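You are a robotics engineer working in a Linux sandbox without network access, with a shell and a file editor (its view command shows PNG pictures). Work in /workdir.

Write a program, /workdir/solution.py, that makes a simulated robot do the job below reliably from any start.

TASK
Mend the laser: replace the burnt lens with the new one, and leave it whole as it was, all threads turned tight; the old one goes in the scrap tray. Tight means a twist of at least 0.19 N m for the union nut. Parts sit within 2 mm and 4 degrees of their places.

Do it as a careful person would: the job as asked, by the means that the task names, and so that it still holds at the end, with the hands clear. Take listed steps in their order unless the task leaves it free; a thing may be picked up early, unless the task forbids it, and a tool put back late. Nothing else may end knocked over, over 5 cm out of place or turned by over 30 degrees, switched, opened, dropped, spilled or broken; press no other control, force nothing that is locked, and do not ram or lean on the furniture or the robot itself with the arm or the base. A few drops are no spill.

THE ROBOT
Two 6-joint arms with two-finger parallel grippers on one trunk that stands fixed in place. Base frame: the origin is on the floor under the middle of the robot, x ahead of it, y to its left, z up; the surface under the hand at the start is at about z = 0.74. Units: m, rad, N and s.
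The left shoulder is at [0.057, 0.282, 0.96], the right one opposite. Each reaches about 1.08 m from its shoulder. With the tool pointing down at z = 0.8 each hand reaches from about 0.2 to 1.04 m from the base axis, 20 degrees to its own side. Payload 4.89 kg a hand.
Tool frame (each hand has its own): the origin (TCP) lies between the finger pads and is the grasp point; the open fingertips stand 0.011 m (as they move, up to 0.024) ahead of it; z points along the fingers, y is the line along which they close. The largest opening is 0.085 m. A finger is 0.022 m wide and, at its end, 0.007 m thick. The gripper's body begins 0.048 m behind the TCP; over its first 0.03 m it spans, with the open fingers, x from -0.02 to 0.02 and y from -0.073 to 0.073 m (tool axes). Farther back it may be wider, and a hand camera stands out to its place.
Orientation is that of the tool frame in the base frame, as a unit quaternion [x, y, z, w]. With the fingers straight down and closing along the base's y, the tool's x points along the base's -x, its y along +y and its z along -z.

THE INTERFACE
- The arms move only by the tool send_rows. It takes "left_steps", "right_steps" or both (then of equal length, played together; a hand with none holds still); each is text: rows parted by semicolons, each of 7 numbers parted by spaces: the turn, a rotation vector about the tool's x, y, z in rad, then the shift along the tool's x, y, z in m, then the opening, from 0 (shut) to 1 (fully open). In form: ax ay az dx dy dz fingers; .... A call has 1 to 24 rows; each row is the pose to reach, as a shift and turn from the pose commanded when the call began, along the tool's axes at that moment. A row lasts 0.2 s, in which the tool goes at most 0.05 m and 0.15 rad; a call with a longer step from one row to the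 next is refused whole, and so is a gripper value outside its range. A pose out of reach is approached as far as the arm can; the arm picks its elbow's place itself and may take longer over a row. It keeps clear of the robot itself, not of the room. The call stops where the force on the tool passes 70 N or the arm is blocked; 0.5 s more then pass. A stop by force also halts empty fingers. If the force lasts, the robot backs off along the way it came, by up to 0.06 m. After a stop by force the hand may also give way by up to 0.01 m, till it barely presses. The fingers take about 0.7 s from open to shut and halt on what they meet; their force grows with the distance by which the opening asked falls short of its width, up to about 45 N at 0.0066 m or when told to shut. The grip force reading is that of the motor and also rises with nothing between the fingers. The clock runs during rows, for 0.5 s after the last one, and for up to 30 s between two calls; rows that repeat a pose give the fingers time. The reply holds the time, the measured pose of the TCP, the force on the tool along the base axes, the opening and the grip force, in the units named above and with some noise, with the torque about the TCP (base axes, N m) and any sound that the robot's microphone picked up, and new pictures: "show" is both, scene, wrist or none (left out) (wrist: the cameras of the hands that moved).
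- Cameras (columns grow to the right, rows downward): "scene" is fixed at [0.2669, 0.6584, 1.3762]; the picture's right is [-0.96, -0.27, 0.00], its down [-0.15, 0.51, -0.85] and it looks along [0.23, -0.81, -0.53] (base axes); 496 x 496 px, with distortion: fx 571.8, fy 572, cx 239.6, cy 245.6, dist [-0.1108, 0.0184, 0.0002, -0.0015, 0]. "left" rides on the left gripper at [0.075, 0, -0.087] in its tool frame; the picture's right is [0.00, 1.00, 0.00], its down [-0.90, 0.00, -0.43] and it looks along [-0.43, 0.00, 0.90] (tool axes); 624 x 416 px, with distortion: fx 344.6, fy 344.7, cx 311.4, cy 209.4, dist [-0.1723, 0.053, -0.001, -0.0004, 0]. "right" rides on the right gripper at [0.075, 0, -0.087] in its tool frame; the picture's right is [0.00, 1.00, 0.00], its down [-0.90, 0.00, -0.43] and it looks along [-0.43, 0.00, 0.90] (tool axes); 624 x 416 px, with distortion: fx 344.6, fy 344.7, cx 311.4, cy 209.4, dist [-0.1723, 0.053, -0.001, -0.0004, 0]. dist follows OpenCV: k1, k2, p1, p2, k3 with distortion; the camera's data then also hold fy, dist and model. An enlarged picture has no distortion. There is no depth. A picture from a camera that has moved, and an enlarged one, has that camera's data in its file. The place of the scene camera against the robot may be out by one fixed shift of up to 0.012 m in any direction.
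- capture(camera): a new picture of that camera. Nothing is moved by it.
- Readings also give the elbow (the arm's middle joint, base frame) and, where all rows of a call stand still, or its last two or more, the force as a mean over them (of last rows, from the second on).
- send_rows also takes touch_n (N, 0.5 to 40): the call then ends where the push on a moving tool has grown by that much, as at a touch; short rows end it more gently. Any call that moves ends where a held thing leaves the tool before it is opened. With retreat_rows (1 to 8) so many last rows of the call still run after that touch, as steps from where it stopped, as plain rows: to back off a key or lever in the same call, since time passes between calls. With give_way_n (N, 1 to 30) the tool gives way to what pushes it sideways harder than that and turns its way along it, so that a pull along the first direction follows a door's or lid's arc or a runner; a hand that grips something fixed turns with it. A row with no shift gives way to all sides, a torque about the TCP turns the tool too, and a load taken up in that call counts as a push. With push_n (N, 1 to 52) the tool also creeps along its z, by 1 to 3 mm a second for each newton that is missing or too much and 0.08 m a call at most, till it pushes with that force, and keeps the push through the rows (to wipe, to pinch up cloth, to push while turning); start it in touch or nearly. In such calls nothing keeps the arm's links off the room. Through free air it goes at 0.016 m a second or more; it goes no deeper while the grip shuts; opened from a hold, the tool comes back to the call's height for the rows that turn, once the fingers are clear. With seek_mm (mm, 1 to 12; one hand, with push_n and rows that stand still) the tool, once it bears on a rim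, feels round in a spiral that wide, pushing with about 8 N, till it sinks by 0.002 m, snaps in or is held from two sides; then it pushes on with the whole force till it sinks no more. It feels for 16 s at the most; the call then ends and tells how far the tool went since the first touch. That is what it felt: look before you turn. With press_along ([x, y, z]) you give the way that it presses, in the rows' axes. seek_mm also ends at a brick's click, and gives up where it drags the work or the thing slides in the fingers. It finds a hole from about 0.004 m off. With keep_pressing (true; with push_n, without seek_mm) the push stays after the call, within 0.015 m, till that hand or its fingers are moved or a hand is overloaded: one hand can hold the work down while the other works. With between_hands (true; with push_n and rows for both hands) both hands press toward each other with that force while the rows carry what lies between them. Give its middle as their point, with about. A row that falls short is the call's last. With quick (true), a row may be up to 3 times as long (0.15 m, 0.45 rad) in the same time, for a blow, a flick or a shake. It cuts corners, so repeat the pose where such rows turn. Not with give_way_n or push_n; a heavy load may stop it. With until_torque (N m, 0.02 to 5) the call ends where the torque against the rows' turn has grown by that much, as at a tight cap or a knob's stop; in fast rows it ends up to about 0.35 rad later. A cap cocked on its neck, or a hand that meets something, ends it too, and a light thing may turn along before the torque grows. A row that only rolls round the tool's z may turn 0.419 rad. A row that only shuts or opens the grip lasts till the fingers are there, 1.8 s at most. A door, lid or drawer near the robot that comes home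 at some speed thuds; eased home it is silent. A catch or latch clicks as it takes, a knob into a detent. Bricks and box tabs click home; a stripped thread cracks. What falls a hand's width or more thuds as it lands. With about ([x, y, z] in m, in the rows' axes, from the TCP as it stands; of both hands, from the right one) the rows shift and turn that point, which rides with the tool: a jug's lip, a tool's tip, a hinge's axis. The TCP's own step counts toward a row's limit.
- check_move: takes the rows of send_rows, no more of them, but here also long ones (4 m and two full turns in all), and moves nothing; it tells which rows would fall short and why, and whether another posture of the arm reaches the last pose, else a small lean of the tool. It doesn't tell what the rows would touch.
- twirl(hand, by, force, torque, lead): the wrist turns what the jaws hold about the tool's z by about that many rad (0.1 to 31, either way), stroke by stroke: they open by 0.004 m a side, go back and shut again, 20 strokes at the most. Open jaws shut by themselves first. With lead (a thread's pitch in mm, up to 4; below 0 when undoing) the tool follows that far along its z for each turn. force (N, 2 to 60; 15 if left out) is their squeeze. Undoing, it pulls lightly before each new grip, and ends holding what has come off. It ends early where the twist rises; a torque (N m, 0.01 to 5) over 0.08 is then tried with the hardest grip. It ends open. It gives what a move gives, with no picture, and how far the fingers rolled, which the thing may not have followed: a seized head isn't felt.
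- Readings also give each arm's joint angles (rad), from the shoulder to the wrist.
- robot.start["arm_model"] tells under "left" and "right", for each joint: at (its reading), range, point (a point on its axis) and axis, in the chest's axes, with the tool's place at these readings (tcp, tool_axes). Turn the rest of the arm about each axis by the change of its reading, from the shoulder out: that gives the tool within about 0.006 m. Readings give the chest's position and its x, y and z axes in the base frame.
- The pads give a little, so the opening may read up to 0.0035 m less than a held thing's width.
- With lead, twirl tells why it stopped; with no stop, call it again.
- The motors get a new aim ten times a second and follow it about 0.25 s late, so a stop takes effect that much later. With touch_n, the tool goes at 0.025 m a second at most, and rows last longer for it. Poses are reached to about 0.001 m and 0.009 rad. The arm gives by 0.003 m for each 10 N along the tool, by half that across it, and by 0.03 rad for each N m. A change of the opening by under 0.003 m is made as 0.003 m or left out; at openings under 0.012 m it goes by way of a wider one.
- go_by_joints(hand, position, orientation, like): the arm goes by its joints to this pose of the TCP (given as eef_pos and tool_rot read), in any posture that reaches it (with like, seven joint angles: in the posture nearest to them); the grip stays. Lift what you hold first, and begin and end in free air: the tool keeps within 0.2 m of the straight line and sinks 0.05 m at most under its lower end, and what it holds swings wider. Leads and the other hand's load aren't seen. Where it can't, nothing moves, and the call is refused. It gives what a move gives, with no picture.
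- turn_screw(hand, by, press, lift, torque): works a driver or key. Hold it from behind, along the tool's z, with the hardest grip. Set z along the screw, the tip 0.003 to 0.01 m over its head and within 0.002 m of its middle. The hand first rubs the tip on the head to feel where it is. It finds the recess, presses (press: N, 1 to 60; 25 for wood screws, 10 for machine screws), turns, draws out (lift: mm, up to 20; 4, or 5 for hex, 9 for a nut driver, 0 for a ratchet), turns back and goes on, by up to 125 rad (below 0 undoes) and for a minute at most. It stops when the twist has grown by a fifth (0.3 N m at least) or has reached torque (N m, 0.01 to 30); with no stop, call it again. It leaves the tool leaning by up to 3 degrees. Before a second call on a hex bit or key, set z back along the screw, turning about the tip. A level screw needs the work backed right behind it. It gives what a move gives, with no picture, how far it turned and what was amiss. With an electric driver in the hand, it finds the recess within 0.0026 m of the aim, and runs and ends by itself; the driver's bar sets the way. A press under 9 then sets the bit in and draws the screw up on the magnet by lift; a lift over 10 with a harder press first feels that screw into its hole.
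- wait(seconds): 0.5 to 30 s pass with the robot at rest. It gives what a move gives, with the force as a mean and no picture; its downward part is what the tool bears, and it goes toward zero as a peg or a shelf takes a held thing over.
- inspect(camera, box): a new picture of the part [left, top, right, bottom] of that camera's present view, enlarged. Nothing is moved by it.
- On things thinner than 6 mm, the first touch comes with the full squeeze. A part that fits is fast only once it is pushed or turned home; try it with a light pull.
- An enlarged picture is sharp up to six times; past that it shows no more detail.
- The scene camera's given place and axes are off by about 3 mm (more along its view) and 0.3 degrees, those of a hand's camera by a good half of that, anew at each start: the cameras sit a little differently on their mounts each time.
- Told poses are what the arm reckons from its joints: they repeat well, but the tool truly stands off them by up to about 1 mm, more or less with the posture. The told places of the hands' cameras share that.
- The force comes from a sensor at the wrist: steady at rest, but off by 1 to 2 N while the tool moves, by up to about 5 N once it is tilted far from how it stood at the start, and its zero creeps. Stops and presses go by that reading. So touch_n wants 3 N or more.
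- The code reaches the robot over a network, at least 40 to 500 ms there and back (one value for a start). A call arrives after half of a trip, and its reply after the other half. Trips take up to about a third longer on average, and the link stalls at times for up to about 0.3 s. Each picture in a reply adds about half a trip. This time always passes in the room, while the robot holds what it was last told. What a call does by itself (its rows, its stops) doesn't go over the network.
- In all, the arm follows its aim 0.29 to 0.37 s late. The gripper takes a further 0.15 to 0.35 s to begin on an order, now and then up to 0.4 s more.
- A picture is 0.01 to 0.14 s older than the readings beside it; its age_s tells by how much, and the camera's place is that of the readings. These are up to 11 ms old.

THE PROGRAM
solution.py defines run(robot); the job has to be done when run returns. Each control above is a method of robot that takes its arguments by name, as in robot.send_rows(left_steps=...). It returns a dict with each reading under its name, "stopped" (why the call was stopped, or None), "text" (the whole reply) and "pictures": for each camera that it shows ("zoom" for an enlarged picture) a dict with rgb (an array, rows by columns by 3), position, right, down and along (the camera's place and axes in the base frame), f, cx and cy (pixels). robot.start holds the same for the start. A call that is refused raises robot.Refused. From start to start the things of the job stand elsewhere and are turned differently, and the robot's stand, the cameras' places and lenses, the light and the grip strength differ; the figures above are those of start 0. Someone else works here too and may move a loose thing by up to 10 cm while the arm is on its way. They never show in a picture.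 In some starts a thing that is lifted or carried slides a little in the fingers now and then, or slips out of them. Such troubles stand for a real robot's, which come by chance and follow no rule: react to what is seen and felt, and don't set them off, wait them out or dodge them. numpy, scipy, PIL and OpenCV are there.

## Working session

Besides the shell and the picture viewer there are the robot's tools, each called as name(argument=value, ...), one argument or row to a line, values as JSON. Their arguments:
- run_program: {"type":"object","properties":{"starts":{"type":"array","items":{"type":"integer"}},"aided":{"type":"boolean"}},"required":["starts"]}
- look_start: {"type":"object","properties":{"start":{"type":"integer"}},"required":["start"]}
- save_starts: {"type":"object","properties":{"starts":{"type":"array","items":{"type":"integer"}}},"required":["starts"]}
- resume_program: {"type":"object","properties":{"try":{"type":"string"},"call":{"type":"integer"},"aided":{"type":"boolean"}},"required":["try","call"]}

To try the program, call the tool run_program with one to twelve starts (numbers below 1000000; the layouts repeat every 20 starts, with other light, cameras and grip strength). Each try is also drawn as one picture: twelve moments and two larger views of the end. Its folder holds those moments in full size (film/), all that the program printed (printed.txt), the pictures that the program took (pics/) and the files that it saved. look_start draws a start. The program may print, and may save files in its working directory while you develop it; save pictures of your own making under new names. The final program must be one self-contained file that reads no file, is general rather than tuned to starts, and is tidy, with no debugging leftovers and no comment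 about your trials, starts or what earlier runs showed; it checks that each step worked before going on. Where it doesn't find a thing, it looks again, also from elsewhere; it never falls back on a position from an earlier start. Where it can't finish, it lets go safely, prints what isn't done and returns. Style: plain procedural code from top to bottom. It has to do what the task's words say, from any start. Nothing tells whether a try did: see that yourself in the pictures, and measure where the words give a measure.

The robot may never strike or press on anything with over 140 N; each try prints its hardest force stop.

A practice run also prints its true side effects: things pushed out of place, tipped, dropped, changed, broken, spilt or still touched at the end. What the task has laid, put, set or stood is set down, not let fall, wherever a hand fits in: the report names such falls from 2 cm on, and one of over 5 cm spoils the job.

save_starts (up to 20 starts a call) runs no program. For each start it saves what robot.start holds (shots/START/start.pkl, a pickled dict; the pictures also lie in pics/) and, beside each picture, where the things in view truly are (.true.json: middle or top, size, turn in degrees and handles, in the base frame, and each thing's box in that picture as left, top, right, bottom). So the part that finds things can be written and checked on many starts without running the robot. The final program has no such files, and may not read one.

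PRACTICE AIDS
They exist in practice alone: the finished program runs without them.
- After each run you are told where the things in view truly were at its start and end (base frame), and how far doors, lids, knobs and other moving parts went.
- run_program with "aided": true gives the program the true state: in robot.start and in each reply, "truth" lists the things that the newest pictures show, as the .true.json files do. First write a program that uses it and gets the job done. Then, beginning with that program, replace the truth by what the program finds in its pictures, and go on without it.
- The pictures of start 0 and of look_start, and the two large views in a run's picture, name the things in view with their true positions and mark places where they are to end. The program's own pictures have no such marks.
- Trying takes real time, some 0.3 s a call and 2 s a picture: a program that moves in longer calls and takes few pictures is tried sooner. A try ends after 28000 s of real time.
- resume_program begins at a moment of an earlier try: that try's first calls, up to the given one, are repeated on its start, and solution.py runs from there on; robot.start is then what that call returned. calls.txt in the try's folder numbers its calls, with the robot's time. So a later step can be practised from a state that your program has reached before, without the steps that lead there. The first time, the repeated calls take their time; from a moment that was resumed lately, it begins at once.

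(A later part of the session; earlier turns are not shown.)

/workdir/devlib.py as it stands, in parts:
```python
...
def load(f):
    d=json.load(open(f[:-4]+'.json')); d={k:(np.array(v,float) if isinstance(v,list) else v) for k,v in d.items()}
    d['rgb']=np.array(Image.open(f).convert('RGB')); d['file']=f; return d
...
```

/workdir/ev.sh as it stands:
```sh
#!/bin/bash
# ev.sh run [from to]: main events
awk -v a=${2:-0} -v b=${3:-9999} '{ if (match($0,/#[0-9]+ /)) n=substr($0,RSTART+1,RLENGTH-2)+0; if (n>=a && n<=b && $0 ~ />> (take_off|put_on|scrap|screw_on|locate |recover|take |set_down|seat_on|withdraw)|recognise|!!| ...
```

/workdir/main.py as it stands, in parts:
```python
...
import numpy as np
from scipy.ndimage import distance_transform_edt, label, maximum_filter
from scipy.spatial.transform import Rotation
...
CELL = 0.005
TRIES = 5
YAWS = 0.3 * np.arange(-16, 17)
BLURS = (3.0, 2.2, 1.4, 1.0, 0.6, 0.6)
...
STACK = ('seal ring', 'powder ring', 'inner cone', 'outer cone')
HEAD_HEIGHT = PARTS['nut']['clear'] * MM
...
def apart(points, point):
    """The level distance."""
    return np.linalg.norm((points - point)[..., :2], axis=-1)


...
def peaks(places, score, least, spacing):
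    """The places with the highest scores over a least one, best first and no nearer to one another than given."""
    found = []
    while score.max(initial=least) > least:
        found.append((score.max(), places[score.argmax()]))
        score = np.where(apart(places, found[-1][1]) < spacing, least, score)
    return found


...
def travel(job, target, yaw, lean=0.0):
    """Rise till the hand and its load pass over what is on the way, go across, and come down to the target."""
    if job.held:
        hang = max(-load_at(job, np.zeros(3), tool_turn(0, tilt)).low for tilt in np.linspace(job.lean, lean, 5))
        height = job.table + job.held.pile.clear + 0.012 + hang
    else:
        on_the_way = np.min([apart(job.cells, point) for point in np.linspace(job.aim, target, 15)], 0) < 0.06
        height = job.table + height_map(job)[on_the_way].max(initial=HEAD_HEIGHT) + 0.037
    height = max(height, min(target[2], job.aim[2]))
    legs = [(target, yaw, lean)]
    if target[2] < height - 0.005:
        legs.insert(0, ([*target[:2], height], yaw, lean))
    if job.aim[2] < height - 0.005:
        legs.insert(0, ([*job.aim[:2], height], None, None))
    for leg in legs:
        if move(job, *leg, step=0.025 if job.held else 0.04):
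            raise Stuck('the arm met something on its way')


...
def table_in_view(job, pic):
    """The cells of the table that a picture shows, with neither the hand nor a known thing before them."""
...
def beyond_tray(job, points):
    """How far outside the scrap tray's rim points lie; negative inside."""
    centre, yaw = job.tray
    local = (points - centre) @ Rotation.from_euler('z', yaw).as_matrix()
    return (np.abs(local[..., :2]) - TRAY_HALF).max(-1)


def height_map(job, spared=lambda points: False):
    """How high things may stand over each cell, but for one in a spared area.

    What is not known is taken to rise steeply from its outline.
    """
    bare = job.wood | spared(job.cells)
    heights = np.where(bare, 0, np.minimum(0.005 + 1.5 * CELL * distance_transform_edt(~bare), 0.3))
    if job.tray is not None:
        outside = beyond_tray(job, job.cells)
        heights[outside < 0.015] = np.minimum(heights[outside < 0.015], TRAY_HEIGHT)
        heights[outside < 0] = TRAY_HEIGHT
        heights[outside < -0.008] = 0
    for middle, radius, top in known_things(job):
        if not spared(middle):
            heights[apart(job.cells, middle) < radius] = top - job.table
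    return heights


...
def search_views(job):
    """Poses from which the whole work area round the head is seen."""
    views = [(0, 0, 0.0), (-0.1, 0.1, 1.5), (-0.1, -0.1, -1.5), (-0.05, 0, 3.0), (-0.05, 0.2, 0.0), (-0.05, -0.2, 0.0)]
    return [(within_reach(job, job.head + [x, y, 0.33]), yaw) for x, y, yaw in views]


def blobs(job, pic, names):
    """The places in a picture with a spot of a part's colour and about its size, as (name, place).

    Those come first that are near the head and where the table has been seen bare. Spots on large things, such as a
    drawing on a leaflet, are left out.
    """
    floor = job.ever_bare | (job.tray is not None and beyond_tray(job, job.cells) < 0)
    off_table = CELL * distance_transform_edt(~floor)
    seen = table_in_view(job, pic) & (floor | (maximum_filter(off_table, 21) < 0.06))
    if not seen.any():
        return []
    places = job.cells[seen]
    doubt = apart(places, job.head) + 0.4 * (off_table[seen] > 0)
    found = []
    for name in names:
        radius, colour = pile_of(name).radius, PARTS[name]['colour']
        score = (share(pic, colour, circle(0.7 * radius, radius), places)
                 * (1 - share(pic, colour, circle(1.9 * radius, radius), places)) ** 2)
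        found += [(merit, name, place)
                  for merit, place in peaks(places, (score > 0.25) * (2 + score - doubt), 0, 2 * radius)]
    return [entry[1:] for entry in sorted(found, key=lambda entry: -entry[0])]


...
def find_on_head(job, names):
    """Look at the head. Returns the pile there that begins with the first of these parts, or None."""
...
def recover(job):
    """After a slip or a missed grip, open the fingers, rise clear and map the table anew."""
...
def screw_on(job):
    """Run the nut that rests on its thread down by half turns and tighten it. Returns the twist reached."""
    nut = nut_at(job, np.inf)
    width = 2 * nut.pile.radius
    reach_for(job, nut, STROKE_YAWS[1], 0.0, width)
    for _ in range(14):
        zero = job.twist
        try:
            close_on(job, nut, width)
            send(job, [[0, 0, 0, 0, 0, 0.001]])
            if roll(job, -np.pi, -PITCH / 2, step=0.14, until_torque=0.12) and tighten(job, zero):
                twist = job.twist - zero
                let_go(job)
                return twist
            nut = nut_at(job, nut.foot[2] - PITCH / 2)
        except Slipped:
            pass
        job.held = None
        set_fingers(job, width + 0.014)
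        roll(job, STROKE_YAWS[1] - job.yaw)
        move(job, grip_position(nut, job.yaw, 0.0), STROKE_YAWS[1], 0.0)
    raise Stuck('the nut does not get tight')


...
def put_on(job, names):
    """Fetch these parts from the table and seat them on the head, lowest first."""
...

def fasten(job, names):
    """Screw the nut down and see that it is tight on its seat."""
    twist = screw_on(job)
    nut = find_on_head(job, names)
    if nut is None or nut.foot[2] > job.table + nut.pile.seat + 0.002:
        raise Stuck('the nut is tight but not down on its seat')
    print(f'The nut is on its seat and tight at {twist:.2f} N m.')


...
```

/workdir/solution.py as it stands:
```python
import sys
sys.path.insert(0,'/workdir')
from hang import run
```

run_program(
  starts=[13000,13001,13005,13007,14000,14003,14004,14012],
  aided=true,
)

```text
start 13000: the program ran to its end; ended at 1077 s after 610 calls; force stops 0; side effects: hd nut on the floor; picture: runs/033_start13000/film.png
truly, at the start (base frame, m): new lens middle [0.573, 0.05, 0.748], turned 166.0 degrees; outer cone middle [0.48, 0.065, 0.876], turned -90.0 degrees; union nut middle [0.48, 0.065, 0.839], turned -90.0 degrees; scrap tray top [0.536, -0.076, 0.744], turned 117.0 degrees; blue tray middle [0.555, 0.408, 0.757], turned -90.0 degrees; nozzle tip middle [0.405, 0.312, 0.756], turned 90.0 degrees; nozzle tip middle [0.405, 0.362, 0.756], turned 90.0 degrees; head leaflet middle [0.73, 0.038, 0.873], turned -89.0 degrees; black sample mount middle [0.5, -0.2, 0.75], turned -90.0 degrees; nozzle tip middle [0.355, 0.312, 0.756], turned 90.0 degrees; nozzle tip middle [0.355, 0.362, 0.756], turned 90.0 degrees; scrap tray middle [0.536, -0.076, 0.752], turned -63.0 degrees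; sample box left back ear middle [0.549, -0.289, 0.741], turned to 0.0 degrees (shut 90.0, open 0.0); green sample mount middle [0.39, -0.2, 0.75], turned -90.0 degrees; sample box left side middle [0.453, -0.289, 0.741], turned to 0.0 degrees (shut 90.0, open 0.0); sample box left lid wing middle [0.643, -0.298, 0.741], turned to 0.0 degrees (shut 90.0, open 0.0)
truly, at the end (base frame, m): new lens middle [0.48, 0.065, 0.823], turned 149.0 degrees; seal ring middle [0.481, 0.064, 0.834], turned -88.0 degrees; powder ring middle [0.481, 0.064, 0.845], turned -88.0 degrees; inner cone middle [0.513, 0.156, 0.754], turned 24.0 degrees; outer cone middle [0.4, 0.282, 0.757], turned 79.0 degrees; union nut middle [0.907, 1.12, 0.029], turned -163.0 degrees; burnt lens middle [0.535, -0.08, 0.752], turned -98.0 degrees; scrap tray top [0.536, -0.076, 0.744], turned 117.0 degrees; head leaflet middle [0.73, 0.038, 0.873], turned -89.0 degrees; scrap tray middle [0.536, -0.076, 0.752], turned -63.0 degrees; black sample mount middle [0.5, -0.2, 0.75], turned -90.0 degrees; sample box left lid wing middle [0.643, -0.298, 0.741], turned to 0.0 degrees (shut 90.0, open 0.0); sample box left back ear middle [0.549, -0.289, 0.741], turned to 0.0 degrees (shut 90.0, open 0.0); nozzle tip middle [0.405, 0.362, 0.756], turned 90.0 degrees; green sample mount middle [0.39, -0.2, 0.75], turned -90.0 degrees; blue tray middle [0.555, 0.408, 0.757], turned -90.0 degrees
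truly, parts that move: sample box left back ear turns from 90 (shut) to 0 (open) degrees: 0 at the start, 0 to 0 on the way, 0 at the end; sample box left side turns from 90 (shut) to 0 (open) degrees: 0 at the start, 0 to 0 on the way, 0 at the end; sample box left lid wing turns from 90 (shut) to 0 (open) degrees: 0 at the start, 0 to 0 on the way, 0 at the end; sample box left front ear turns from 90 (shut) to 0 (open) degrees: 0 at the start, 0 to 0 on the way, 0 at the end; sample box back wall turns from 90 (shut) to 0 (open) degrees: -0 at the start, -0 to -0 on the way, -0 at the end; sample box lid turns from 90 (shut) to 0 (open) degrees: 0 at the start, 0 to 0 on the way, 0 at the end; sample box lid flap turns from 90 (shut) to 0 (open) degrees: 0 at the start, 0 to 0 on the way, 0 at the end; sample box inner wall turns from 90 (shut) to 0 (open) degrees: 0 at the start, 0 to 0 on the way, 0 at the end
Stopped: the nut was not found. Not done: put the nut back; tighten the nut.

start 13001: the program ran to its end; ended at 877 s after 527 calls; force stops 0; side effects: none; picture: runs/033_start13001/film.png
truly, at the start (base frame, m): new lens middle [0.489, 0.155, 0.748], turned 68.0 degrees; outer cone middle [0.53, 0.015, 0.876], turned -90.0 degrees; union nut middle [0.53, 0.015, 0.839], turned -90.0 degrees; scrap tray top [0.599, -0.12, 0.744], turned 104.0 degrees; black sample mount middle [0.55, -0.25, 0.75], turned -90.0 degrees; sample box left back ear middle [0.599, -0.339, 0.741], turned to 0.0 degrees (shut 90.0, open 0.0); scrap tray middle [0.599, -0.12, 0.752], turned -76.0 degrees; green sample mount middle [0.44, -0.25, 0.75], turned -90.0 degrees; sample box left side middle [0.503, -0.339, 0.741], turned to 0.0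 degrees (shut 90.0, open 0.0); nozzle tip middle [0.455, 0.262, 0.756], turned 90.0 degrees; sample box left lid wing middle [0.693, -0.348, 0.741], turned to 0.0 degrees (shut 90.0, open 0.0); nozzle tip middle [0.455, 0.312, 0.756], turned 90.0 degrees; nozzle tip middle [0.405, 0.262, 0.756], turned 90.0 degrees; nozzle tip middle [0.405, 0.312, 0.756], turned 90.0 degrees; nozzle tip middle [0.355, 0.262, 0.756], turned 90.0 degrees; nozzle tip middle [0.355, 0.312, 0.756], turned 90.0 degrees
truly, at the end (base frame, m): new lens middle [0.53, 0.014, 0.823], turned 67.0 degrees; seal ring middle [0.529, 0.014, 0.834], turned -91.0 degrees; powder ring middle [0.529, 0.014, 0.845], turned -91.0 degrees; outer cone middle [0.599, 0.121, 0.757], turned 28.0 degrees; union nut middle [0.612, 0.135, 0.784], turned 32.0 degrees; burnt lens middle [0.599, -0.121, 0.752], turned -115.0 degrees; scrap tray top [0.599, -0.12, 0.744], turned 104.0 degrees; black sample mount middle [0.55, -0.25, 0.75], turned -90.0 degrees; green sample mount middle [0.44, -0.25, 0.75], turned -90.0 degrees; sample box left side middle [0.503, -0.339, 0.741], turned to 0.0 degrees (shut 90.0, open 0.0); sample box left back ear middle [0.599, -0.339, 0.741], turned to 0.0 degrees (shut 90.0, open 0.0); scrap tray middle [0.599, -0.12, 0.752], turned -76.0 degrees; sample box left front ear middle [0.406, -0.339, 0.741], turned to 0.0 degrees (shut 90.0, open 0.0); sample box left lid wing middle [0.693, -0.348, 0.741], turned to 0.0 degrees (shut 90.0, open 0.0); sample box middle [0.503, -0.45, 0.741], turned -90.0 degrees; sample box back wall middle [0.6, -0.45, 0.741], turned to -0.0 degrees (shut 90.0, open 0.0)
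truly, parts that move: sample box left back ear turns from 90 (shut) to 0 (open) degrees: 0 at the start, 0 to 0 on the way, 0 at the end; sample box left side turns from 90 (shut) to 0 (open) degrees: 0 at the start, 0 to 0 on the way, 0 at the end; sample box left lid wing turns from 90 (shut) to 0 (open) degrees: 0 at the start, 0 to 0 on the way, 0 at the end; sample box back wall turns from 90 (shut) to 0 (open) degrees: -0 at the start, -0 to -0 on the way, -0 at the end; sample box lid turns from 90 (shut) to 0 (open) degrees: 0 at the start, 0 to 0 on the way, 0 at the end; sample box left front ear turns from 90 (shut) to 0 (open) degrees: 0 at the start, 0 to 0 on the way, 0 at the end; sample box lid flap turns from 90 (shut) to 0 (open) degrees: 0 at the start, 0 to 0 on the way, 0 at the end; sample box front wall turns from 90 (shut) to 0 (open) degrees: -0 at the start, -0 to -0 on the way, -0 at the end
Stopped: the nut was not found. Not done: put the nut back; tighten the nut.

start 13005: the program ran to its end; ended at 808 s after 420 calls; force stops 0; side effects: none; picture: runs/033_start13005/film.png
truly, at the start (base frame, m): new lens middle [0.342, -0.055, 0.748], turned -134.0 degrees; outer cone middle [0.43, 0.065, 0.876], turned -90.0 degrees; union nut middle [0.43, 0.065, 0.839], turned -90.0 degrees; scrap tray top [0.502, -0.073, 0.744], turned 81.0 degrees; nozzle tip middle [0.355, 0.312, 0.756], turned 90.0 degrees; blue tray middle [0.505, 0.408, 0.757], turned -90.0 degrees; nozzle tip middle [0.355, 0.362, 0.756], turned 90.0 degrees; head leaflet middle [0.704, 0.057, 0.873], turned -98.0 degrees; nozzle tip middle [0.305, 0.312, 0.756], turned 90.0 degrees; nozzle tip middle [0.305, 0.362, 0.756], turned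 90.0 degrees; black sample mount middle [0.45, -0.2, 0.75], turned -90.0 degrees; nozzle tip middle [0.255, 0.312, 0.756], turned 90.0 degrees; scrap tray middle [0.502, -0.073, 0.752], turned -99.0 degrees; nozzle tip middle [0.255, 0.362, 0.756], turned 90.0 degrees; sample box left back ear middle [0.499, -0.289, 0.741], turned to 0.0 degrees (shut 90.0, open 0.0); sample box left lid wing middle [0.593, -0.298, 0.741], turned to 0.0 degrees (shut 90.0, open 0.0)
truly, at the end (base frame, m): new lens middle [0.431, 0.065, 0.823], turned -134.0 degrees; inner cone middle [0.43, 0.065, 0.867], turned -90.0 degrees; outer cone middle [0.43, 0.065, 0.876], turned -88.0 degrees; union nut middle [0.43, 0.065, 0.839], turned 64.0 degrees; burnt lens middle [0.501, -0.074, 0.752], turned -43.0 degrees; scrap tray top [0.502, -0.073, 0.744], turned 81.0 degrees; scrap tray middle [0.502, -0.073, 0.752], turned -99.0 degrees; head leaflet middle [0.704, 0.057, 0.873], turned -98.0 degrees; nozzle tip middle [0.355, 0.312, 0.756], turned 90.0 degrees; blue tray middle [0.505, 0.408, 0.757], turned -90.0 degrees; black sample mount middle [0.45, -0.2, 0.75], turned -90.0 degrees; nozzle tip middle [0.305, 0.312, 0.756], turned 90.0 degrees; nozzle tip middle [0.355, 0.362, 0.756], turned 90.0 degrees; green sample mount middle [0.34, -0.2, 0.75], turned -90.0 degrees; nozzle tip middle [0.255, 0.312, 0.756], turned 90.0 degrees; nozzle tip middle [0.305, 0.362, 0.756], turned 90.0 degrees
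truly, parts that move: sample box left back ear turns from 90 (shut) to 0 (open) degrees: 0 at the start, 0 to 0 on the way, 0 at the end; sample box left lid wing turns from 90 (shut) to 0 (open) degrees: 0 at the start, 0 to 0 on the way, 0 at the end; sample box left side turns from 90 (shut) to 0 (open) degrees: 0 at the start, 0 to 0 on the way, 0 at the end; sample box left front ear turns from 90 (shut) to 0 (open) degrees: 0 at the start, 0 to 0 on the way, 0 at the end; sample box front wall turns from 90 (shut) to 0 (open) degrees: -0 at the start, -0 to -0 on the way, -0 at the end; sample box wall top turns from 90 (shut) to 0 (open) degrees: 0 at the start, 0 to 0 on the way, 0 at the end; sample box inner wall turns from 90 (shut) to 0 (open) degrees: 0 at the start, 0 to 0 on the way, 0 at the end; sample box back wall turns from 90 (shut) to 0 (open) degrees: -0 at the start, -0 to -0 on the way, -0 at the end
The nut is on its seat and tight at 0.42 N m.
The laser is mended.

start 13007: the program ran to its end; ended at 671 s after 427 calls; force stops 0; side effects: none; picture: runs/033_start13007/film.png
truly, at the start (base frame, m): new lens middle [0.809, -0.054, 0.748], turned 102.0 degrees; outer cone middle [0.78, 0.065, 0.876], turned -90.0 degrees; union nut middle [0.78, 0.065, 0.839], turned -90.0 degrees; scrap tray top [0.906, -0.086, 0.744], turned 91.0 degrees; sample box left front ear middle [0.656, -0.289, 0.741], turned to 0.0 degrees (shut 90.0, open 0.0); green sample mount middle [0.69, -0.2, 0.75], turned -90.0 degrees; sample box left side middle [0.753, -0.289, 0.741], turned to 0.0 degrees (shut 90.0, open 0.0); sample box front wall middle [0.657, -0.4, 0.741], turned to -0.0 degrees (shut 90.0, open 0.0);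 sample box wall top middle [0.634, -0.4, 0.741], turned to 0.0 degrees (shut 90.0, open 0.0); sample box inner wall middle [0.612, -0.4, 0.741], turned to 0.0 degrees (shut 90.0, open 0.0); sample box middle [0.753, -0.4, 0.741], turned -90.0 degrees; black sample mount middle [0.8, -0.2, 0.75], turned -90.0 degrees; sample box left back ear middle [0.849, -0.289, 0.741], turned to 0.0 degrees (shut 90.0, open 0.0); nozzle tip middle [0.605, 0.312, 0.756], turned 90.0 degrees; sample box right front ear middle [0.656, -0.511, 0.741], turned to 0.0 degrees (shut 90.0, open 0.0); sample box back wall middle [0.85, -0.4, 0.741], turned to -0.0 degrees (shut 90.0, open 0.0)
truly, at the end (base frame, m): new lens middle [0.78, 0.065, 0.823], turned 102.0 degrees; inner cone middle [0.779, 0.065, 0.867], turned -91.0 degrees; outer cone middle [0.779, 0.065, 0.876], turned -92.0 degrees; union nut middle [0.78, 0.065, 0.839], turned 100.0 degrees; burnt lens middle [0.905, -0.086, 0.752], turned -64.0 degrees; scrap tray top [0.906, -0.086, 0.744], turned 91.0 degrees; scrap tray middle [0.906, -0.086, 0.752], turned -89.0 degrees; nozzle tip middle [0.705, 0.312, 0.756], turned 90.0 degrees; black sample mount middle [0.8, -0.2, 0.75], turned -90.0 degrees; head leaflet middle [1.115, 0.069, 0.873], turned -84.0 degrees; nozzle tip middle [0.655, 0.312, 0.756], turned 90.0 degrees; green sample mount middle [0.69, -0.2, 0.75], turned -90.0 degrees; nozzle tip middle [0.605, 0.312, 0.756], turned 90.0 degrees; nozzle tip middle [0.705, 0.362, 0.756], turned 90.0 degrees; nozzle tip middle [0.605, 0.362, 0.756], turned 90.0 degrees; nozzle tip middle [0.655, 0.362, 0.756], turned 90.0 degrees
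truly, parts that move: sample box left front ear turns from 90 (shut) to 0 (open) degrees: 0 at the start, 0 to 0 on the way, 0 at the end; sample box left side turns from 90 (shut) to 0 (open) degrees: 0 at the start, 0 to 0 on the way, 0 at the end; sample box front wall turns from 90 (shut) to 0 (open) degrees: -0 at the start, -0 to -0 on the way, -0 at the end; sample box wall top turns from 90 (shut) to 0 (open) degrees: 0 at the start, 0 to 0 on the way, 0 at the end; sample box inner wall turns from 90 (shut) to 0 (open) degrees: 0 at the start, 0 to 0 on the way, 0 at the end; sample box left back ear turns from 90 (shut) to 0 (open) degrees: 0 at the start, 0 to 0 on the way, 0 at the end; sample box right front ear turns from 90 (shut) to 0 (open) degrees: 0 at the start, 0 to 0 on the way, 0 at the end; sample box back wall turns from 90 (shut) to 0 (open) degrees: -0 at the start, -0 to -0 on the way, -0 at the end
The nut is on its seat and tight at 0.62 N m.
The laser is mended.

start 14000: the program ran to its end; ended at 415 s after 276 calls; force stops 0; side effects: none; picture: runs/033_start14000/film.png
truly, at the start (base frame, m): new lens middle [0.573, 0.05, 0.748], turned 166.0 degrees; outer cone middle [0.48, 0.065, 0.876], turned -90.0 degrees; union nut middle [0.48, 0.065, 0.839], turned -90.0 degrees; scrap tray top [0.536, -0.076, 0.744], turned 117.0 degrees; blue tray middle [0.555, 0.408, 0.757], turned -90.0 degrees; black sample mount middle [0.5, -0.2, 0.75], turned -90.0 degrees; nozzle tip middle [0.405, 0.312, 0.756], turned 90.0 degrees; nozzle tip middle [0.405, 0.362, 0.756], turned 90.0 degrees; sample box left back ear middle [0.549, -0.289, 0.741], turned to 0.0 degrees (shut 90.0, open 0.0); scrap tray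 middle [0.536, -0.076, 0.752], turned -63.0 degrees; green sample mount middle [0.39, -0.2, 0.75], turned -90.0 degrees; nozzle tip middle [0.355, 0.312, 0.756], turned 90.0 degrees; sample box left side middle [0.453, -0.289, 0.741], turned to 0.0 degrees (shut 90.0, open 0.0); nozzle tip middle [0.355, 0.362, 0.756], turned 90.0 degrees; sample box left lid wing middle [0.643, -0.298, 0.741], turned to 0.0 degrees (shut 90.0, open 0.0); nozzle tip middle [0.305, 0.312, 0.756], turned 90.0 degrees
truly, at the end (base frame, m): new lens middle [0.547, 0.067, 0.748], turned -157.0 degrees; outer cone middle [0.478, 0.065, 0.876], turned -90.0 degrees; union nut middle [0.48, 0.065, 0.839], turned -90.0 degrees; scrap tray top [0.48, -0.074, 0.744], turned 96.0 degrees; head leaflet middle [0.674, 0.133, 0.83], turned -112.0 degrees; black sample mount middle [0.5, -0.2, 0.75], turned -90.0 degrees; scrap tray middle [0.48, -0.074, 0.752], turned -84.0 degrees; sample box left lid wing middle [0.643, -0.298, 0.741], turned to 0.0 degrees (shut 90.0, open 0.0); sample box left back ear middle [0.549, -0.289, 0.741], turned to 0.0 degrees (shut 90.0, open 0.0); green sample mount middle [0.39, -0.2, 0.75], turned -90.0 degrees; blue tray middle [0.549, 0.425, 0.757], turned -90.0 degrees; nozzle tip middle [0.405, 0.362, 0.756], turned 90.0 degrees; sample box left side middle [0.453, -0.289, 0.741], turned to 0.0 degrees (shut 90.0, open 0.0); nozzle tip middle [0.355, 0.362, 0.756], turned 90.0 degrees; nozzle tip middle [0.405, 0.312, 0.756], turned 90.0 degrees; nozzle tip middle [0.305, 0.362, 0.756], turned 90.0 degrees
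truly, parts that move: sample box left back ear turns from 90 (shut) to 0 (open) degrees: 0 at the start, 0 to 0 on the way, 0 at the end; sample box left side turns from 90 (shut) to 0 (open) degrees: 0 at the start, 0 to 0 on the way, 0 at the end; sample box left lid wing turns from 90 (shut) to 0 (open) degrees: 0 at the start, 0 to 0 on the way, 0 at the end; sample box left front ear turns from 90 (shut) to 0 (open) degrees: 0 at the start, 0 to 0 on the way, 0 at the end; sample box back wall turns from 90 (shut) to 0 (open) degrees: -0 at the start, -0 to -0 on the way, -0 at the end; sample box lid turns from 90 (shut) to 0 (open) degrees: 0 at the start, 0 to 0 on the way, 0 at the end; sample box front wall turns from 90 (shut) to 0 (open) degrees: -0 at the start, -0 to -0 on the way, -0 at the end; sample box lid flap turns from 90 (shut) to 0 (open) degrees: 0 at the start, 0 to 0 on the way, 0 at the end
Stopped: the nut was not found. Not done: unscrew the nut; take the rings and cones off; put the burnt lens in the scrap tray; fit the new lens; put the rings and cones back; put the nut back; tighten the nut.

start 14003: the program ran to its end; ended at 418 s after 267 calls; force stops 0; side effects: none; picture: runs/033_start14003/film.png
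truly, at the start (base frame, m): new lens middle [0.638, 0.118, 0.748], turned 112.0 degrees; outer cone middle [0.53, 0.065, 0.876], turned -90.0 degrees; union nut middle [0.53, 0.065, 0.839], turned -90.0 degrees; scrap tray top [0.637, -0.054, 0.744], turned 107.0 degrees; black sample mount middle [0.55, -0.2, 0.75], turned -90.0 degrees; green sample mount middle [0.44, -0.2, 0.75], turned -90.0 degrees; sample box left side middle [0.503, -0.289, 0.741], turned to 0.0 degrees (shut 90.0, open 0.0); sample box left back ear middle [0.599, -0.289, 0.741], turned to 0.0 degrees (shut 90.0, open 0.0); scrap tray middle [0.637, -0.054, 0.752], turned -73.0 degrees; sample box left front ear middle [0.406, -0.289, 0.741], turned to 0.0 degrees (shut 90.0, open 0.0); sample box left lid wing middle [0.693, -0.298, 0.741], turned to 0.0 degrees (shut 90.0, open 0.0); sample box middle [0.503, -0.4, 0.741], turned -90.0 degrees; nozzle tip middle [0.455, 0.312, 0.756], turned 90.0 degrees; sample box back wall middle [0.6, -0.4, 0.741], turned to -0.0 degrees (shut 90.0, open 0.0); nozzle tip middle [0.405, 0.312, 0.756], turned 90.0 degrees; nozzle tip middle [0.455, 0.362, 0.756], turned 90.0 degrees
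truly, at the end (base frame, m): new lens middle [0.638, 0.118, 0.748], turned 112.0 degrees; outer cone middle [0.53, 0.065, 0.876], turned -90.0 degrees; union nut middle [0.53, 0.065, 0.839], turned -90.0 degrees; scrap tray top [0.637, -0.054, 0.744], turned 107.0 degrees; green sample mount middle [0.44, -0.2, 0.75], turned -90.0 degrees; black sample mount middle [0.55, -0.2, 0.75], turned -90.0 degrees; sample box left side middle [0.503, -0.289, 0.741], turned to 0.0 degrees (shut 90.0, open 0.0); scrap tray middle [0.637, -0.054, 0.752], turned -73.0 degrees; sample box left front ear middle [0.406, -0.289, 0.741], turned to 0.0 degrees (shut 90.0, open 0.0); sample box left back ear middle [0.599, -0.289, 0.741], turned to 0.0 degrees (shut 90.0, open 0.0); nozzle tip middle [0.455, 0.362, 0.756], turned 90.0 degrees; nozzle tip middle [0.405, 0.362, 0.756], turned 90.0 degrees; nozzle tip middle [0.355, 0.362, 0.756], turned 90.0 degrees; nozzle tip middle [0.455, 0.312, 0.756], turned 90.0 degrees; nozzle tip middle [0.405, 0.312, 0.756], turned 90.0 degrees; sample box middle [0.503, -0.4, 0.741], turned -90.0 degrees
truly, parts that move: sample box left side turns from 90 (shut) to 0 (open) degrees: 0 at the start, 0 to 0 on the way, 0 at the end; sample box left back ear turns from 90 (shut) to 0 (open) degrees: 0 at the start, 0 to 0 on the way, 0 at the end; sample box left front ear turns from 90 (shut) to 0 (open) degrees: 0 at the start, 0 to 0 on the way, 0 at the end; sample box left lid wing turns from 90 (shut) to 0 (open) degrees: 0 at the start, 0 to 0 on the way, 0 at the end; sample box back wall turns from 90 (shut) to 0 (open) degrees: -0 at the start, -0 to -0 on the way, -0 at the end; sample box front wall turns from 90 (shut) to 0 (open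) degrees: -0 at the start, -0 to -0 on the way, -0 at the end; sample box lid turns from 90 (shut) to 0 (open) degrees: 0 at the start, 0 to 0 on the way, 0 at the end; sample box wall top turns from 90 (shut) to 0 (open) degrees: 0 at the start, 0 to 0 on the way, 0 at the end
Stopped: the nut was not found. Not done: unscrew the nut; take the rings and cones off; put the burnt lens in the scrap tray; fit the new lens; put the rings and cones back; put the nut back; tighten the nut.

start 14004: the program ran to its end; ended at 405 s after 259 calls; force stops 0; side effects: none; picture: runs/033_start14004/film.png
truly, at the start (base frame, m): new lens middle [0.414, 0.016, 0.748], turned 164.0 degrees; outer cone middle [0.48, -0.085, 0.876], turned -90.0 degrees; union nut middle [0.48, -0.085, 0.839], turned -90.0 degrees; scrap tray top [0.612, -0.166, 0.744], turned 62.0 degrees; black sample mount middle [0.5, -0.35, 0.75], turned -90.0 degrees; scrap tray middle [0.612, -0.166, 0.752], turned -118.0 degrees; sample box left back ear middle [0.549, -0.439, 0.741], turned to 0.0 degrees (shut 90.0, open 0.0); green sample mount middle [0.39, -0.35, 0.75], turned -90.0 degrees; sample box left lid wing middle [0.643, -0.448, 0.741], turned to 0.0 degrees (shut 90.0, open 0.0); sample box left side middle [0.453, -0.439, 0.741], turned to 0.0 degrees (shut 90.0, open 0.0); blue tray middle [0.555, 0.258, 0.757], turned -90.0 degrees; nozzle tip middle [0.405, 0.162, 0.756], turned 90.0 degrees; nozzle tip middle [0.405, 0.212, 0.756], turned 90.0 degrees; head leaflet middle [0.804, -0.106, 0.873], turned -92.0 degrees; nozzle tip middle [0.355, 0.162, 0.756], turned 90.0 degrees; nozzle tip middle [0.355, 0.212, 0.756], turned 90.0 degrees
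truly, at the end (base frame, m): new lens middle [0.414, 0.016, 0.748], turned 164.0 degrees; outer cone middle [0.48, -0.085, 0.876], turned -90.0 degrees; union nut middle [0.48, -0.085, 0.839], turned -90.0 degrees; scrap tray top [0.612, -0.166, 0.744], turned 62.0 degrees; head leaflet middle [0.908, -0.119, 0.873], turned -77.0 degrees; box leaflet middle [0.84, -0.59, 0.873], turned -83.0 degrees; sample box left lid wing middle [0.634, -0.451, 0.741], turned to 0.0 degrees (shut 90.0, open 0.0); sample box lid flap middle [0.718, -0.553, 0.741], turned to 0.0 degrees (shut 90.0, open 0.0); scrap tray middle [0.612, -0.166, 0.752], turned -118.0 degrees; sample box lid middle [0.631, -0.553, 0.741], turned to -0.0 degrees (shut 90.0, open 0.0)
truly, parts that move: sample box left back ear turns from 90 (shut) to 0 (open) degrees: 0 at the start, 0 to 0 on the way, 0 at the end; sample box left lid wing turns from 90 (shut) to 0 (open) degrees: 0 at the start, 0 to 0 on the way, 0 at the end; sample box left side turns from 90 (shut) to 0 (open) degrees: 0 at the start, 0 to 0 on the way, 0 at the end; sample box left front ear turns from 90 (shut) to 0 (open) degrees: 0 at the start, 0 to 0 on the way, 0 at the end; sample box back wall turns from 90 (shut) to 0 (open) degrees: -0 at the start, -0 to -0 on the way, -0 at the end; sample box lid turns from 90 (shut) to 0 (open) degrees: 0 at the start, 0 to 0 on the way, -0 at the end; sample box lid flap turns from 90 (shut) to 0 (open) degrees: 0 at the start, 0 to 0 on the way, 0 at the end; sample box front wall turns from 90 (shut) to 0 (open) degrees: -0 at the start, -0 to -0 on the way, -0 at the end
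Stopped: the nut was not found. Not done: unscrew the nut; take the rings and cones off; put the burnt lens in the scrap tray; fit the new lens; put the rings and cones back; put the nut back; tighten the nut.

start 14012: the program ran to its end; ended at 311 s after 192 calls; force stops 0; side effects: none; picture: runs/033_start14012/film.png
truly, at the start (base frame, m): new lens middle [0.335, 0.006, 0.748], turned 103.0 degrees; outer cone middle [0.43, -0.035, 0.876], turned -90.0 degrees; union nut middle [0.43, -0.035, 0.839], turned -90.0 degrees; scrap tray top [0.556, -0.12, 0.744], turned 87.0 degrees; sample box left lid wing middle [0.593, -0.398, 0.741], turned to 0.0 degrees (shut 90.0, open 0.0); box leaflet middle [0.819, -0.5, 0.873], turned -90.0 degrees; blue tray middle [0.505, 0.308, 0.757], turned -90.0 degrees; sample box left back ear middle [0.499, -0.389, 0.741], turned to 0.0 degrees (shut 90.0, open 0.0); sample box lid middle [0.591, -0.5, 0.741], turned to 0.0 degrees (shut 90.0, open 0.0); sample box lid flap middle [0.677, -0.5, 0.741], turned to 0.0 degrees (shut 90.0, open 0.0); nozzle tip middle [0.355, 0.212, 0.756], turned 90.0 degrees; black sample mount middle [0.45, -0.3, 0.75], turned -90.0 degrees; sample box back wall middle [0.5, -0.5, 0.741], turned to -0.0 degrees (shut 90.0, open 0.0); nozzle tip middle [0.305, 0.212, 0.756], turned 90.0 degrees; sample box left side middle [0.403, -0.389, 0.741], turned to 0.0 degrees (shut 90.0, open 0.0); scrap tray middle [0.556, -0.12, 0.752], turned -93.0 degrees
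truly, at the end (base frame, m): new lens middle [0.335, 0.006, 0.748], turned 103.0 degrees; outer cone middle [0.43, -0.035, 0.876], turned -90.0 degrees; union nut middle [0.43, -0.035, 0.839], turned -90.0 degrees; scrap tray top [0.556, -0.12, 0.744], turned 87.0 degrees; green sample mount middle [0.34, -0.3, 0.75], turned -90.0 degrees; black sample mount middle [0.45, -0.3, 0.75], turned -90.0 degrees; sample box left side middle [0.403, -0.389, 0.741], turned to 0.0 degrees (shut 90.0, open 0.0); sample box left front ear middle [0.306, -0.389, 0.741], turned to 0.0 degrees (shut 90.0, open 0.0); sample box left back ear middle [0.499, -0.389, 0.741], turned to 0.0 degrees (shut 90.0, open 0.0); scrap tray middle [0.556, -0.12, 0.752], turned -93.0 degrees; sample box middle [0.403, -0.5, 0.741], turned -90.0 degrees; sample box left lid wing middle [0.593, -0.398, 0.741], turned to 0.0 degrees (shut 90.0, open 0.0); blue tray middle [0.505, 0.308, 0.757], turned -90.0 degrees; sample box front wall middle [0.307, -0.5, 0.741], turned to -0.0 degrees (shut 90.0, open 0.0); sample box wall top middle [0.284, -0.5, 0.741], turned to 0.0 degrees (shut 90.0, open 0.0); sample box inner wall middle [0.262, -0.5, 0.741], turned to 0.0 degrees (shut 90.0, open 0.0)
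truly, parts that move: sample box left lid wing turns from 90 (shut) to 0 (open) degrees: 0 at the start, 0 to 0 on the way, 0 at the end; sample box left back ear turns from 90 (shut) to 0 (open) degrees: 0 at the start, 0 to 0 on the way, 0 at the end; sample box lid turns from 90 (shut) to 0 (open) degrees: 0 at the start, 0 to 0 on the way, 0 at the end; sample box lid flap turns from 90 (shut) to 0 (open) degrees: 0 at the start, 0 to 0 on the way, 0 at the end; sample box back wall turns from 90 (shut) to 0 (open) degrees: -0 at the start, -0 to -0 on the way, -0 at the end; sample box left side turns from 90 (shut) to 0 (open) degrees: 0 at the start, 0 to 0 on the way, 0 at the end; sample box right lid wing turns from 90 (shut) to 0 (open) degrees: 0 at the start, 0 to 0 on the way, 0 at the end; sample box left front ear turns from 90 (shut) to 0 (open) degrees: 0 at the start, 0 to 0 on the way, 0 at the end
Stopped: the nut was not found. Not done: unscrew the nut; take the rings and cones off; put the burnt lens in the scrap tray; fit the new lens; put the rings and cones back; put the nut back; tighten the nut.
```

```bash
cd /workdir && cp v/main_v6.py solution.py; for s in 13000 13001 13005 13007; do echo == $s; ./ev.sh 033_start$s | grep -A14 INJECT | grep -v -e '>> take ' -e '!! ' -e '>> recover' -e '^--' -e '>> set_down' -e 'heard'| sed 's/<< //; s/recognise //; s/merit /m/; s/foot //' | cut -c1-120 | head -32; done
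```

```text
== 13000
81 INJECT hang r 14 [-0. -0. 99.] 0
90 n17 <nut [479.7 63.5 803.9] tilt 0 hd 0> m0.201 pic16
95 n1 <nut [479.7 63.7 804.1] tilt 0 hd 0> m0.191 pic18
138 n1 None m0.000 pic22
138 >> take_off (seal ring, powder ring, inner cone, outer cone)
138 choose_grip (0.142, 0.000, 0.044)
161 n4 None m0.000 pic26
161 >> scrap (burnt lens)
166 n1 <burnt [479.6 63.9 815.9] tilt 0 hd 0> m0.171 pic28
166 choose_grip (0.144, 0.000, 0.044)
285 INJECT hang r 19 [-107. -14. 28.] 90
294 n17 None m0.000 pic56
299 n1 None m0.000 pic58
299 >> locate (nut)
309 n18 <nut [406.1 62.5 768.7] tilt 90 hd -158> m0.178 pic61
309 choose_grip (0.391, 0.000, 0.058)
326 >> locate (nut)
331 n18 <nut [481.5 233.3 768.2] tilt 90 hd -54> m0.181 pic64
331 choose_grip (2.197, 0.750, 0.058)
372 INJECT hang r 16 [ 430. 1057. -711.] 90
381 n17 None m0.000 pic73
386 n1 None m0.000 pic75
386 >> locate (nut)
395 n18 None m0.000 pic78
401 n18 None m0.000 pic80
407 n18 None m0.000 pic82
416 n18 None m0.000 pic85
424 n18 None m0.000 pic87
432 n18 None m0.000 pic89
442 n18 None m0.000 pic92
449 n18 None m0.000 pic94
456 n18 None m0.000 pic96
== 13001
81 INJECT hang r 12 [-0. -0. 99.] 0
90 n17 <nut [529.5 15.7 803.7] tilt 0 hd 0> m0.220 pic16
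95 n1 <nut [529.6 15.3 803.3] tilt 0 hd 0> m0.208 pic18
144 n1 None m0.000 pic22
144 >> take_off (seal ring, powder ring, inner cone, outer cone)
144 choose_grip (0.140, 0.000, 0.044)
167 n4 None m0.000 pic26
167 >> scrap (burnt lens)
172 n1 <burnt [529.6 15.5 814.9] tilt 0 hd 0> m0.187 pic28
172 choose_grip (0.139, 0.000, 0.044)
286 INJECT hang r 15 [ 82. 120. 44.] 153
295 n17 None m0.000 pic55
300 n1 None m0.000 pic57
300 >> locate (nut)
310 n18 None m0.000 pic60
317 n18 None m0.000 pic62
323 n18 None m0.000 pic64
331 n18 None m0.000 pic67
338 n18 None m0.000 pic69
346 n18 None m0.000 pic71
356 n18 None m0.000 pic74
364 n18 None m0.000 pic76
372 n18 None m0.000 pic78
381 n18 None m0.000 pic81
== 13005
81 INJECT hang r 14 [ 3. -18. 147.] 28
90 n17 <nut [430.6 65.8 855.2] tilt 28 hd -82> m0.222 pic16
90 choose_grip (-1.426, 0.000, 0.058)
111 n17 None m0.000 pic19
116 n1 None m0.000 pic21
116 >> take_off (seal ring, powder ring, inner cone, outer cone)
116 choose_grip (-1.428, 0.000, 0.044)
139 n4 None m0.000 pic25
139 >> scrap (burnt lens)
144 n1 <burnt [430.2 66.1 815. ] tilt 0 hd 0> m0.161 pic27
258 INJECT hang r 17 [ 10. -10. 145.] 22
267 n17 <nut [431.3 66.5 850.7] tilt 22 hd -47> m0.224 pic54
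267 choose_grip (-0.817, 0.000, 0.058)
281 >> locate (nut)
289 n18 <nut [543. 83. 739.4] tilt 0 hd 0> m0.229 pic57
289 choose_grip (-0.818, 0.000, 0.058)
304 INJECT hang r 18 [ 18. -9. 148.] 32
313 n17 <nut [431.7 65.7 857.4] tilt 32 hd -26> m0.227 pic62
313 choose_grip (2.690, 0.000, 0.058)
327 >> locate (nut)
335 n18 <nut [468.3 204.1 739.5] tilt 0 hd 0> m0.235 pic65
335 choose_grip (0.891, 0.000, 0.058)
345 >> seat_on_head 
351 seat_on_head True
359 n17 <nut [430.4 66. 807. ] tilt 0 hd 0> m0.219 pic70
364 n1 <nut [430.4 65.8 807.9] tilt 0 hd 0> m0.215 pic72
364 >> screw_on 
== 13007
81 INJECT hang r 13 [ -6. 14. 146.] 27
91 n17 <nut [779.9 64.3 856.1] tilt 27 hd 111> m0.252 pic16
91 choose_grip (1.942, 0.000, 0.058)
112 n17 None m0.000 pic19
117 n1 None m0.000 pic21
117 >> take_off (seal ring, powder ring, inner cone, outer cone)
117 choose_grip (-1.059, 0.000, 0.044)
141 n4 None m0.000 pic25
141 >> scrap (burnt lens)
146 n1 <burnt [780.1 64.6 816.2] tilt 0 hd 0> m0.194 pic27
263 INJECT hang r 18 [ 1. -15. 146.] 27
273 n17 <nut [779.5 65.2 856.2] tilt 27 hd -84> m0.232 pic54
273 choose_grip (1.672, 0.000, 0.058)
287 >> locate (nut)
295 n18 <nut [771.5 -81. 740.9] tilt 0 hd 0> m0.259 pic57
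295 choose_grip (0.469, 0.000, 0.058)
310 INJECT hang r 12 [ 16. -5. 147.] 29
320 n17 <nut [779.5 65. 858.4] tilt 29 hd -19> m0.237 pic62
320 choose_grip (-0.328, 0.000, 0.058)
334 >> locate (nut)
342 n18 <nut [770.8 -81.6 741. ] tilt 0 hd 0> m0.253 pic65
342 choose_grip (1.171, 0.000, 0.058)
352 >> seat_on_head 
358 seat_on_head True
366 n17 <nut [780. 65.1 809.8] tilt 0 hd 0> m0.245 pic70
371 n1 <nut [779.7 65. 809.4] tilt 0 hd 0> m0.240 pic72
371 >> screw_on 
```

```bash
cd /workdir && for s in 14000 14004; do echo == $s; awk '/>> locate  \(nut\)/{f=1} f' runs/033_start$s/log.txt | grep -v -e 'capture taken' -e fit_rims -e recognise | sed 's/  */ /g; s/ Tz.*g [0-9.]*//; s/ t[0-9.]* send//' | awk '/blobs/{print "B"; next} /#/{match($0,/p \[[^]]*\]/); p=substr($0,RSTART+3,RLENGTH-4); split(p,a," "); k=int(a[1]/8)" "int(a[2]/8)" "int(a[3]/8); match($0,/F \[[^]]*\]/); F=substr($0,RSTART+3,RLENGTH-4); split(F,f,","); m=sqrt(f[1]^2+f[2]^2+f[3]^2); if ((a[1]-x)^2+(a[2]-y)^2+(a[3]-z)^2>100 || m>2) printf "%s(%d,%d,%d)%s ", $1,a[1],a[2],a[3],(m>2?"F"m:""); x=a[1];y=a[2];z=a[3]}'; echo; done
```

```text
== 14000
#39(541,-74,929) #40(478,66,1069) B
#43(468,28,939) #49(633,142,929) #50(632,143,860) #56(633,143,929) #57(428,98,940) #62(379,166,1069) B
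#65(493,273,930) #66(493,273,860) #72(493,273,930) #73(253,117,929) #74(253,117,860) #80(253,117,930) #81(357,403,929) #82(358,403,860) #87(358,403,929) #88(379,-35,1068) B
#91(513,-167,929) #92(513,-167,859) #98(512,-166,929) #99(422,33,938) #105(628,-42,930) #106(628,-42,860) #111(628,-42,929) #112(428,65,1070) B
#115(528,43,940) #121(502,123,940) #127(248,23,930) #128(247,23,860) #133(247,23,930) #134(430,266,1069) B
#137(463,123,939) #142(428,-134,1069) B
#145(547,263,929) #146(548,263,859) #152(548,262,968) #153(763,-202,969) #154(763,-202,859) #160(763,-201,929) #161(443,68,941)F4.90408 #162(443,67,940)F4.34856 #166(479,64,1069) B
#169(633,-71,929) #170(634,-66,917)F37.0001 #171(634,-67,917)F45.6032 #173(632,-73,890) #176(633,-73,939) #177(632,-2,940) #184(632,-2,950) #185(459,317,951) #186(458,317,858) #191(457,318,929) #192(379,164,1069) B
#194(378,-35,1069) B
#197(678,-142,947) #198(678,-142,899) #204(678,-141,938) #205(242,-38,937) #206(243,-38,859) #212(243,-36,929) #213(252,-251,930) #214(253,-252,860) #219(253,-252,929) #220(393,1,1041) #221(429,65,1068) B
#224(533,8,930) #225(533,8,899) #230(533,7,900)F2.12132 #231(533,8,929) #232(403,-186,929) #233(403,-187,860)F2.16795 #239(403,-187,929) #240(427,265,1069) B
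#243(592,299,929)F2.0347 #244(592,298,859)F2.14709 #245(592,298,859)F2.34307 #247(592,297,859)F2.11896 #249(592,298,929) #250(428,-133,1069) B
#253(523,308,930) #254(523,308,860) #257(523,308,859)F2.13542 #260(523,307,929) #261(512,-22,929) #262(512,-21,899) #268(512,-22,929) #269(637,-107,929)F2.06155 #270(638,-107,860)F2.03224 #276(638,-107,1039) 
== 14004
#39(613,-164,929) #40(479,-85,1070) B
#43(465,-123,940) #49(450,-28,939) #55(705,-183,930) #56(705,-183,861) #61(705,-183,930) #62(378,15,1070) B
#65(425,-53,939) #71(425,-119,939) #77(710,1,930) #78(710,1,860) #83(710,1,930) #84(378,-184,1069) B
#87(435,-88,939) #93(485,-334,929) #94(485,-333,860) #100(485,-333,930) #101(386,-338,930) #102(385,-338,860) #107(385,-338,930) #108(428,-84,1070) B
#111(524,-103,940) #117(496,-28,940) #123(525,-323,929) #124(525,-323,859) #129(525,-323,930) #130(428,116,1070) B
#132(428,-284,1069) B
#135(515,141,929) #136(516,141,899) #142(515,141,930) #143(566,-44,930) #144(566,-43,859) #150(565,-43,930) #151(706,-223,930) #152(705,-223,859) #157(705,-223,930) #158(478,-84,1069) B
#161(500,-143,939) #167(595,121,930) #168(595,121,860) #174(596,121,930) #175(350,251,929) #176(350,251,859) #181(350,250,930) #182(379,16,1070) B
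#185(476,121,930) #186(476,121,860) #192(475,121,930) #193(250,11,930) #194(250,11,861) #200(250,11,930) #201(380,252,929) #202(380,251,860) #207(380,251,930) #208(378,-183,1070) B
#211(245,-133,929) #212(245,-133,860) #218(245,-133,930) #219(245,-213,929) #220(245,-213,860) #225(245,-213,929) #226(392,-109,1041) #227(430,-84,1070) B
#230(245,-48,929) #231(245,-48,859) #238(245,-48,930) #239(429,116,1070) B
#241(428,-284,1070) B
#244(545,116,929) #245(545,116,860) #251(545,116,977) #252(865,-328,978)F2.73679 #253(865,-328,862)F7.06682 #254(865,-328,861)F5.34696 #259(866,-328,1040) 
```

```bash
cd /workdir && python - <<'E'
s=open('main.py').read()
def rep(a,b,n=1):
    global s
    assert s.count(a)==n,(s.count(a),a)
    s=s.replace(a,b)
rep("from scipy.ndimage import distance_transform_edt, label, maximum_filter","from scipy.ndimage import distance_transform_edt, label")
rep('''        on_the_way = np.min([apart(job.cells, point) for point in np.linspace(job.aim, target, 15)], 0) < 0.06
        height = job.table + height_map(job)[on_the_way].max(initial=HEAD_HEIGHT) + 0.037
''','''        height = job.table + (OVERVIEW if large_thing_between(job, job.aim, target) else HEAD_HEIGHT + 0.037)
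''')
rep("TRIES = 5\n","OVERVIEW = 0.33\nTRIES = 5\n")
rep("job.head + [x, y, 0.33]","job.head + [x, y, OVERVIEW]")
rep('''def height_map(job,''','''def known_floor(job):
    """The cells that have been seen bare at some time, and those of the scrap tray."""
    return job.ever_bare | (job.tray is not None and beyond_tray(job, job.cells) < 0)


def large_thing_between(job, start, end):
    """Whether the straight way between two points crosses something large, such as a standing leaflet."""
    depth = CELL * distance_transform_edt(~known_floor(job) & (apart(job.cells, job.head) > 0.06))
    return (apart(job.cells[depth > 0.06][:, None], np.linspace(start, end, 20)) < 0.05).any()


def height_map(job,''')
i=s.index("    Those come first that are near the head"); j=s.index("    found = []\n    for name in names:")
s=s[:i]+'''    Those come first that are near the head and where the table has been seen bare. Spots on or behind large things,
    such as a drawing on a leaflet, are left out.
    """
    seen = table_in_view(job, pic)
    places = job.cells[seen]
    doubt = apart(places, job.head) + 0.4 * ~known_floor(job)[seen]
'''+s[j:]
rep('''    return [entry[1:] for entry in sorted(found, key=lambda entry: -entry[0])]
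''','''    return [(name, place) for _, name, place in sorted(found, key=lambda entry: -entry[0])
            if not large_thing_between(job, job.head, place)]
''')
rep('''        except Slipped:
            recover(job)
        thing = find_on_head(job, names)
        if thing is None:
            continue
''','''        except Slipped:
            recover(job)
        thing = find_on_head(job, names)
        if thing is None:
            if names == ('nut',):
                restore_stack(job)
            continue
''')
rep('''def fasten(job, names):''','''def restore_stack(job):
    """Put back those rings and cones that a falling nut has knocked off the head."""
    thing = find_on_head(job, STACK)
    if thing is None or thing.pile.names != STACK:
        put_on(job, STACK[len(thing.pile.names):] if thing else STACK)


def fasten(job, names):''')
open('main.py','w').write(s)
E
awk 'length>120{print FILENAME": "FNR}' main.py; sed -n '/^def blobs/,/^def locate/p' main.py
cat > t24.py <<'E'
import pickle,glob,numpy as np,cv2,sys,time
sys.path.insert(0,'/workdir')
import main as M
from types import SimpleNamespace
ims=[]
for f in sys.argv[1:]:
    j=SimpleNamespace(**pickle.load(open('runs/%s/dump.pkl'%f,'rb'))['job'])
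    floor=M.known_floor(j); depth=M.CELL*M.distance_transform_edt(~floor&(M.apart(j.cells,j.head)>.06)); deep=depth>.06
    near=M.CELL*M.distance_transform_edt(~deep)<.05
    I,J=np.indices(near.shape); blocked=np.zeros_like(near)
    for t in np.linspace(0,1,20): blocked|=near[np.rint(80+t*(I-80)).astype(int),np.rint(80+t*(J-80)).astype(int)]
    t=time.process_time(); M.large_thing_between(j,j.head,j.head+.1); print(time.process_time()-t)
    im=np.zeros(floor.shape+(3,),np.uint8); im[~blocked]=(0,160,255); im[floor&~blocked]=(200,200,200); im[floor&blocked]=(90,90,160)
    ims.append(cv2.resize(im[::-1,::-1],None,fx=1.5,fy=1.5,interpolation=0))
while len(ims)%4: ims.append(ims[0]*0)
cv2.imwrite('/workdir/a.png',np.vstack([np.hstack(ims[i:i+4]) for i in range(0,len(ims),4)]))
E
python t24.py 033_start13001 033_start13005 033_start13007 033_start14003 033_start14012 021_start0 021_start12 032_start11006 | head -1
```

```text
def blobs(job, pic, names):
    """The places in a picture with a spot of a part's colour and about its size, as (name, place).

    Those come first that are near the head and where the table has been seen bare. Spots on or behind large things,
    such as a drawing on a leaflet, are left out.
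    """
    seen = table_in_view(job, pic)
    places = job.cells[seen]
    doubt = apart(places, job.head) + 0.4 * ~known_floor(job)[seen]
    found = []
    for name in names:
        radius, colour = pile_of(name).radius, PARTS[name]['colour']
        score = (share(pic, colour, circle(0.7 * radius, radius), places)
                 * (1 - share(pic, colour, circle(1.9 * radius, radius), places)) ** 2)
        found += [(merit, name, place)
                  for merit, place in peaks(places, (score > 0.25) * (2 + score - doubt), 0, 2 * radius)]
    return [(name, place) for _, name, place in sorted(found, key=lambda entry: -entry[0])
            if not large_thing_between(job, job.head, place)]


def locate(job, names):
0.010108657999999937Traceback (most recent call last):
  File "/workdir/t24.py", line 8, in <module>
    floor=M.known_floor(j); depth=M.CELL*M.distance_transform_edt(~floor&(M.apart(j.cells,j.head)>.06)); deep=depth>.06
  File "/workdir/main.py", line 492, in known_floor
    return job.ever_bare | (job.tray is not None and beyond_tray(job, job.cells) < 0)
           ^^^^^^^^^^^^^
AttributeError: 'types.SimpleNamespace' object has no attribute 'ever_bare'
```

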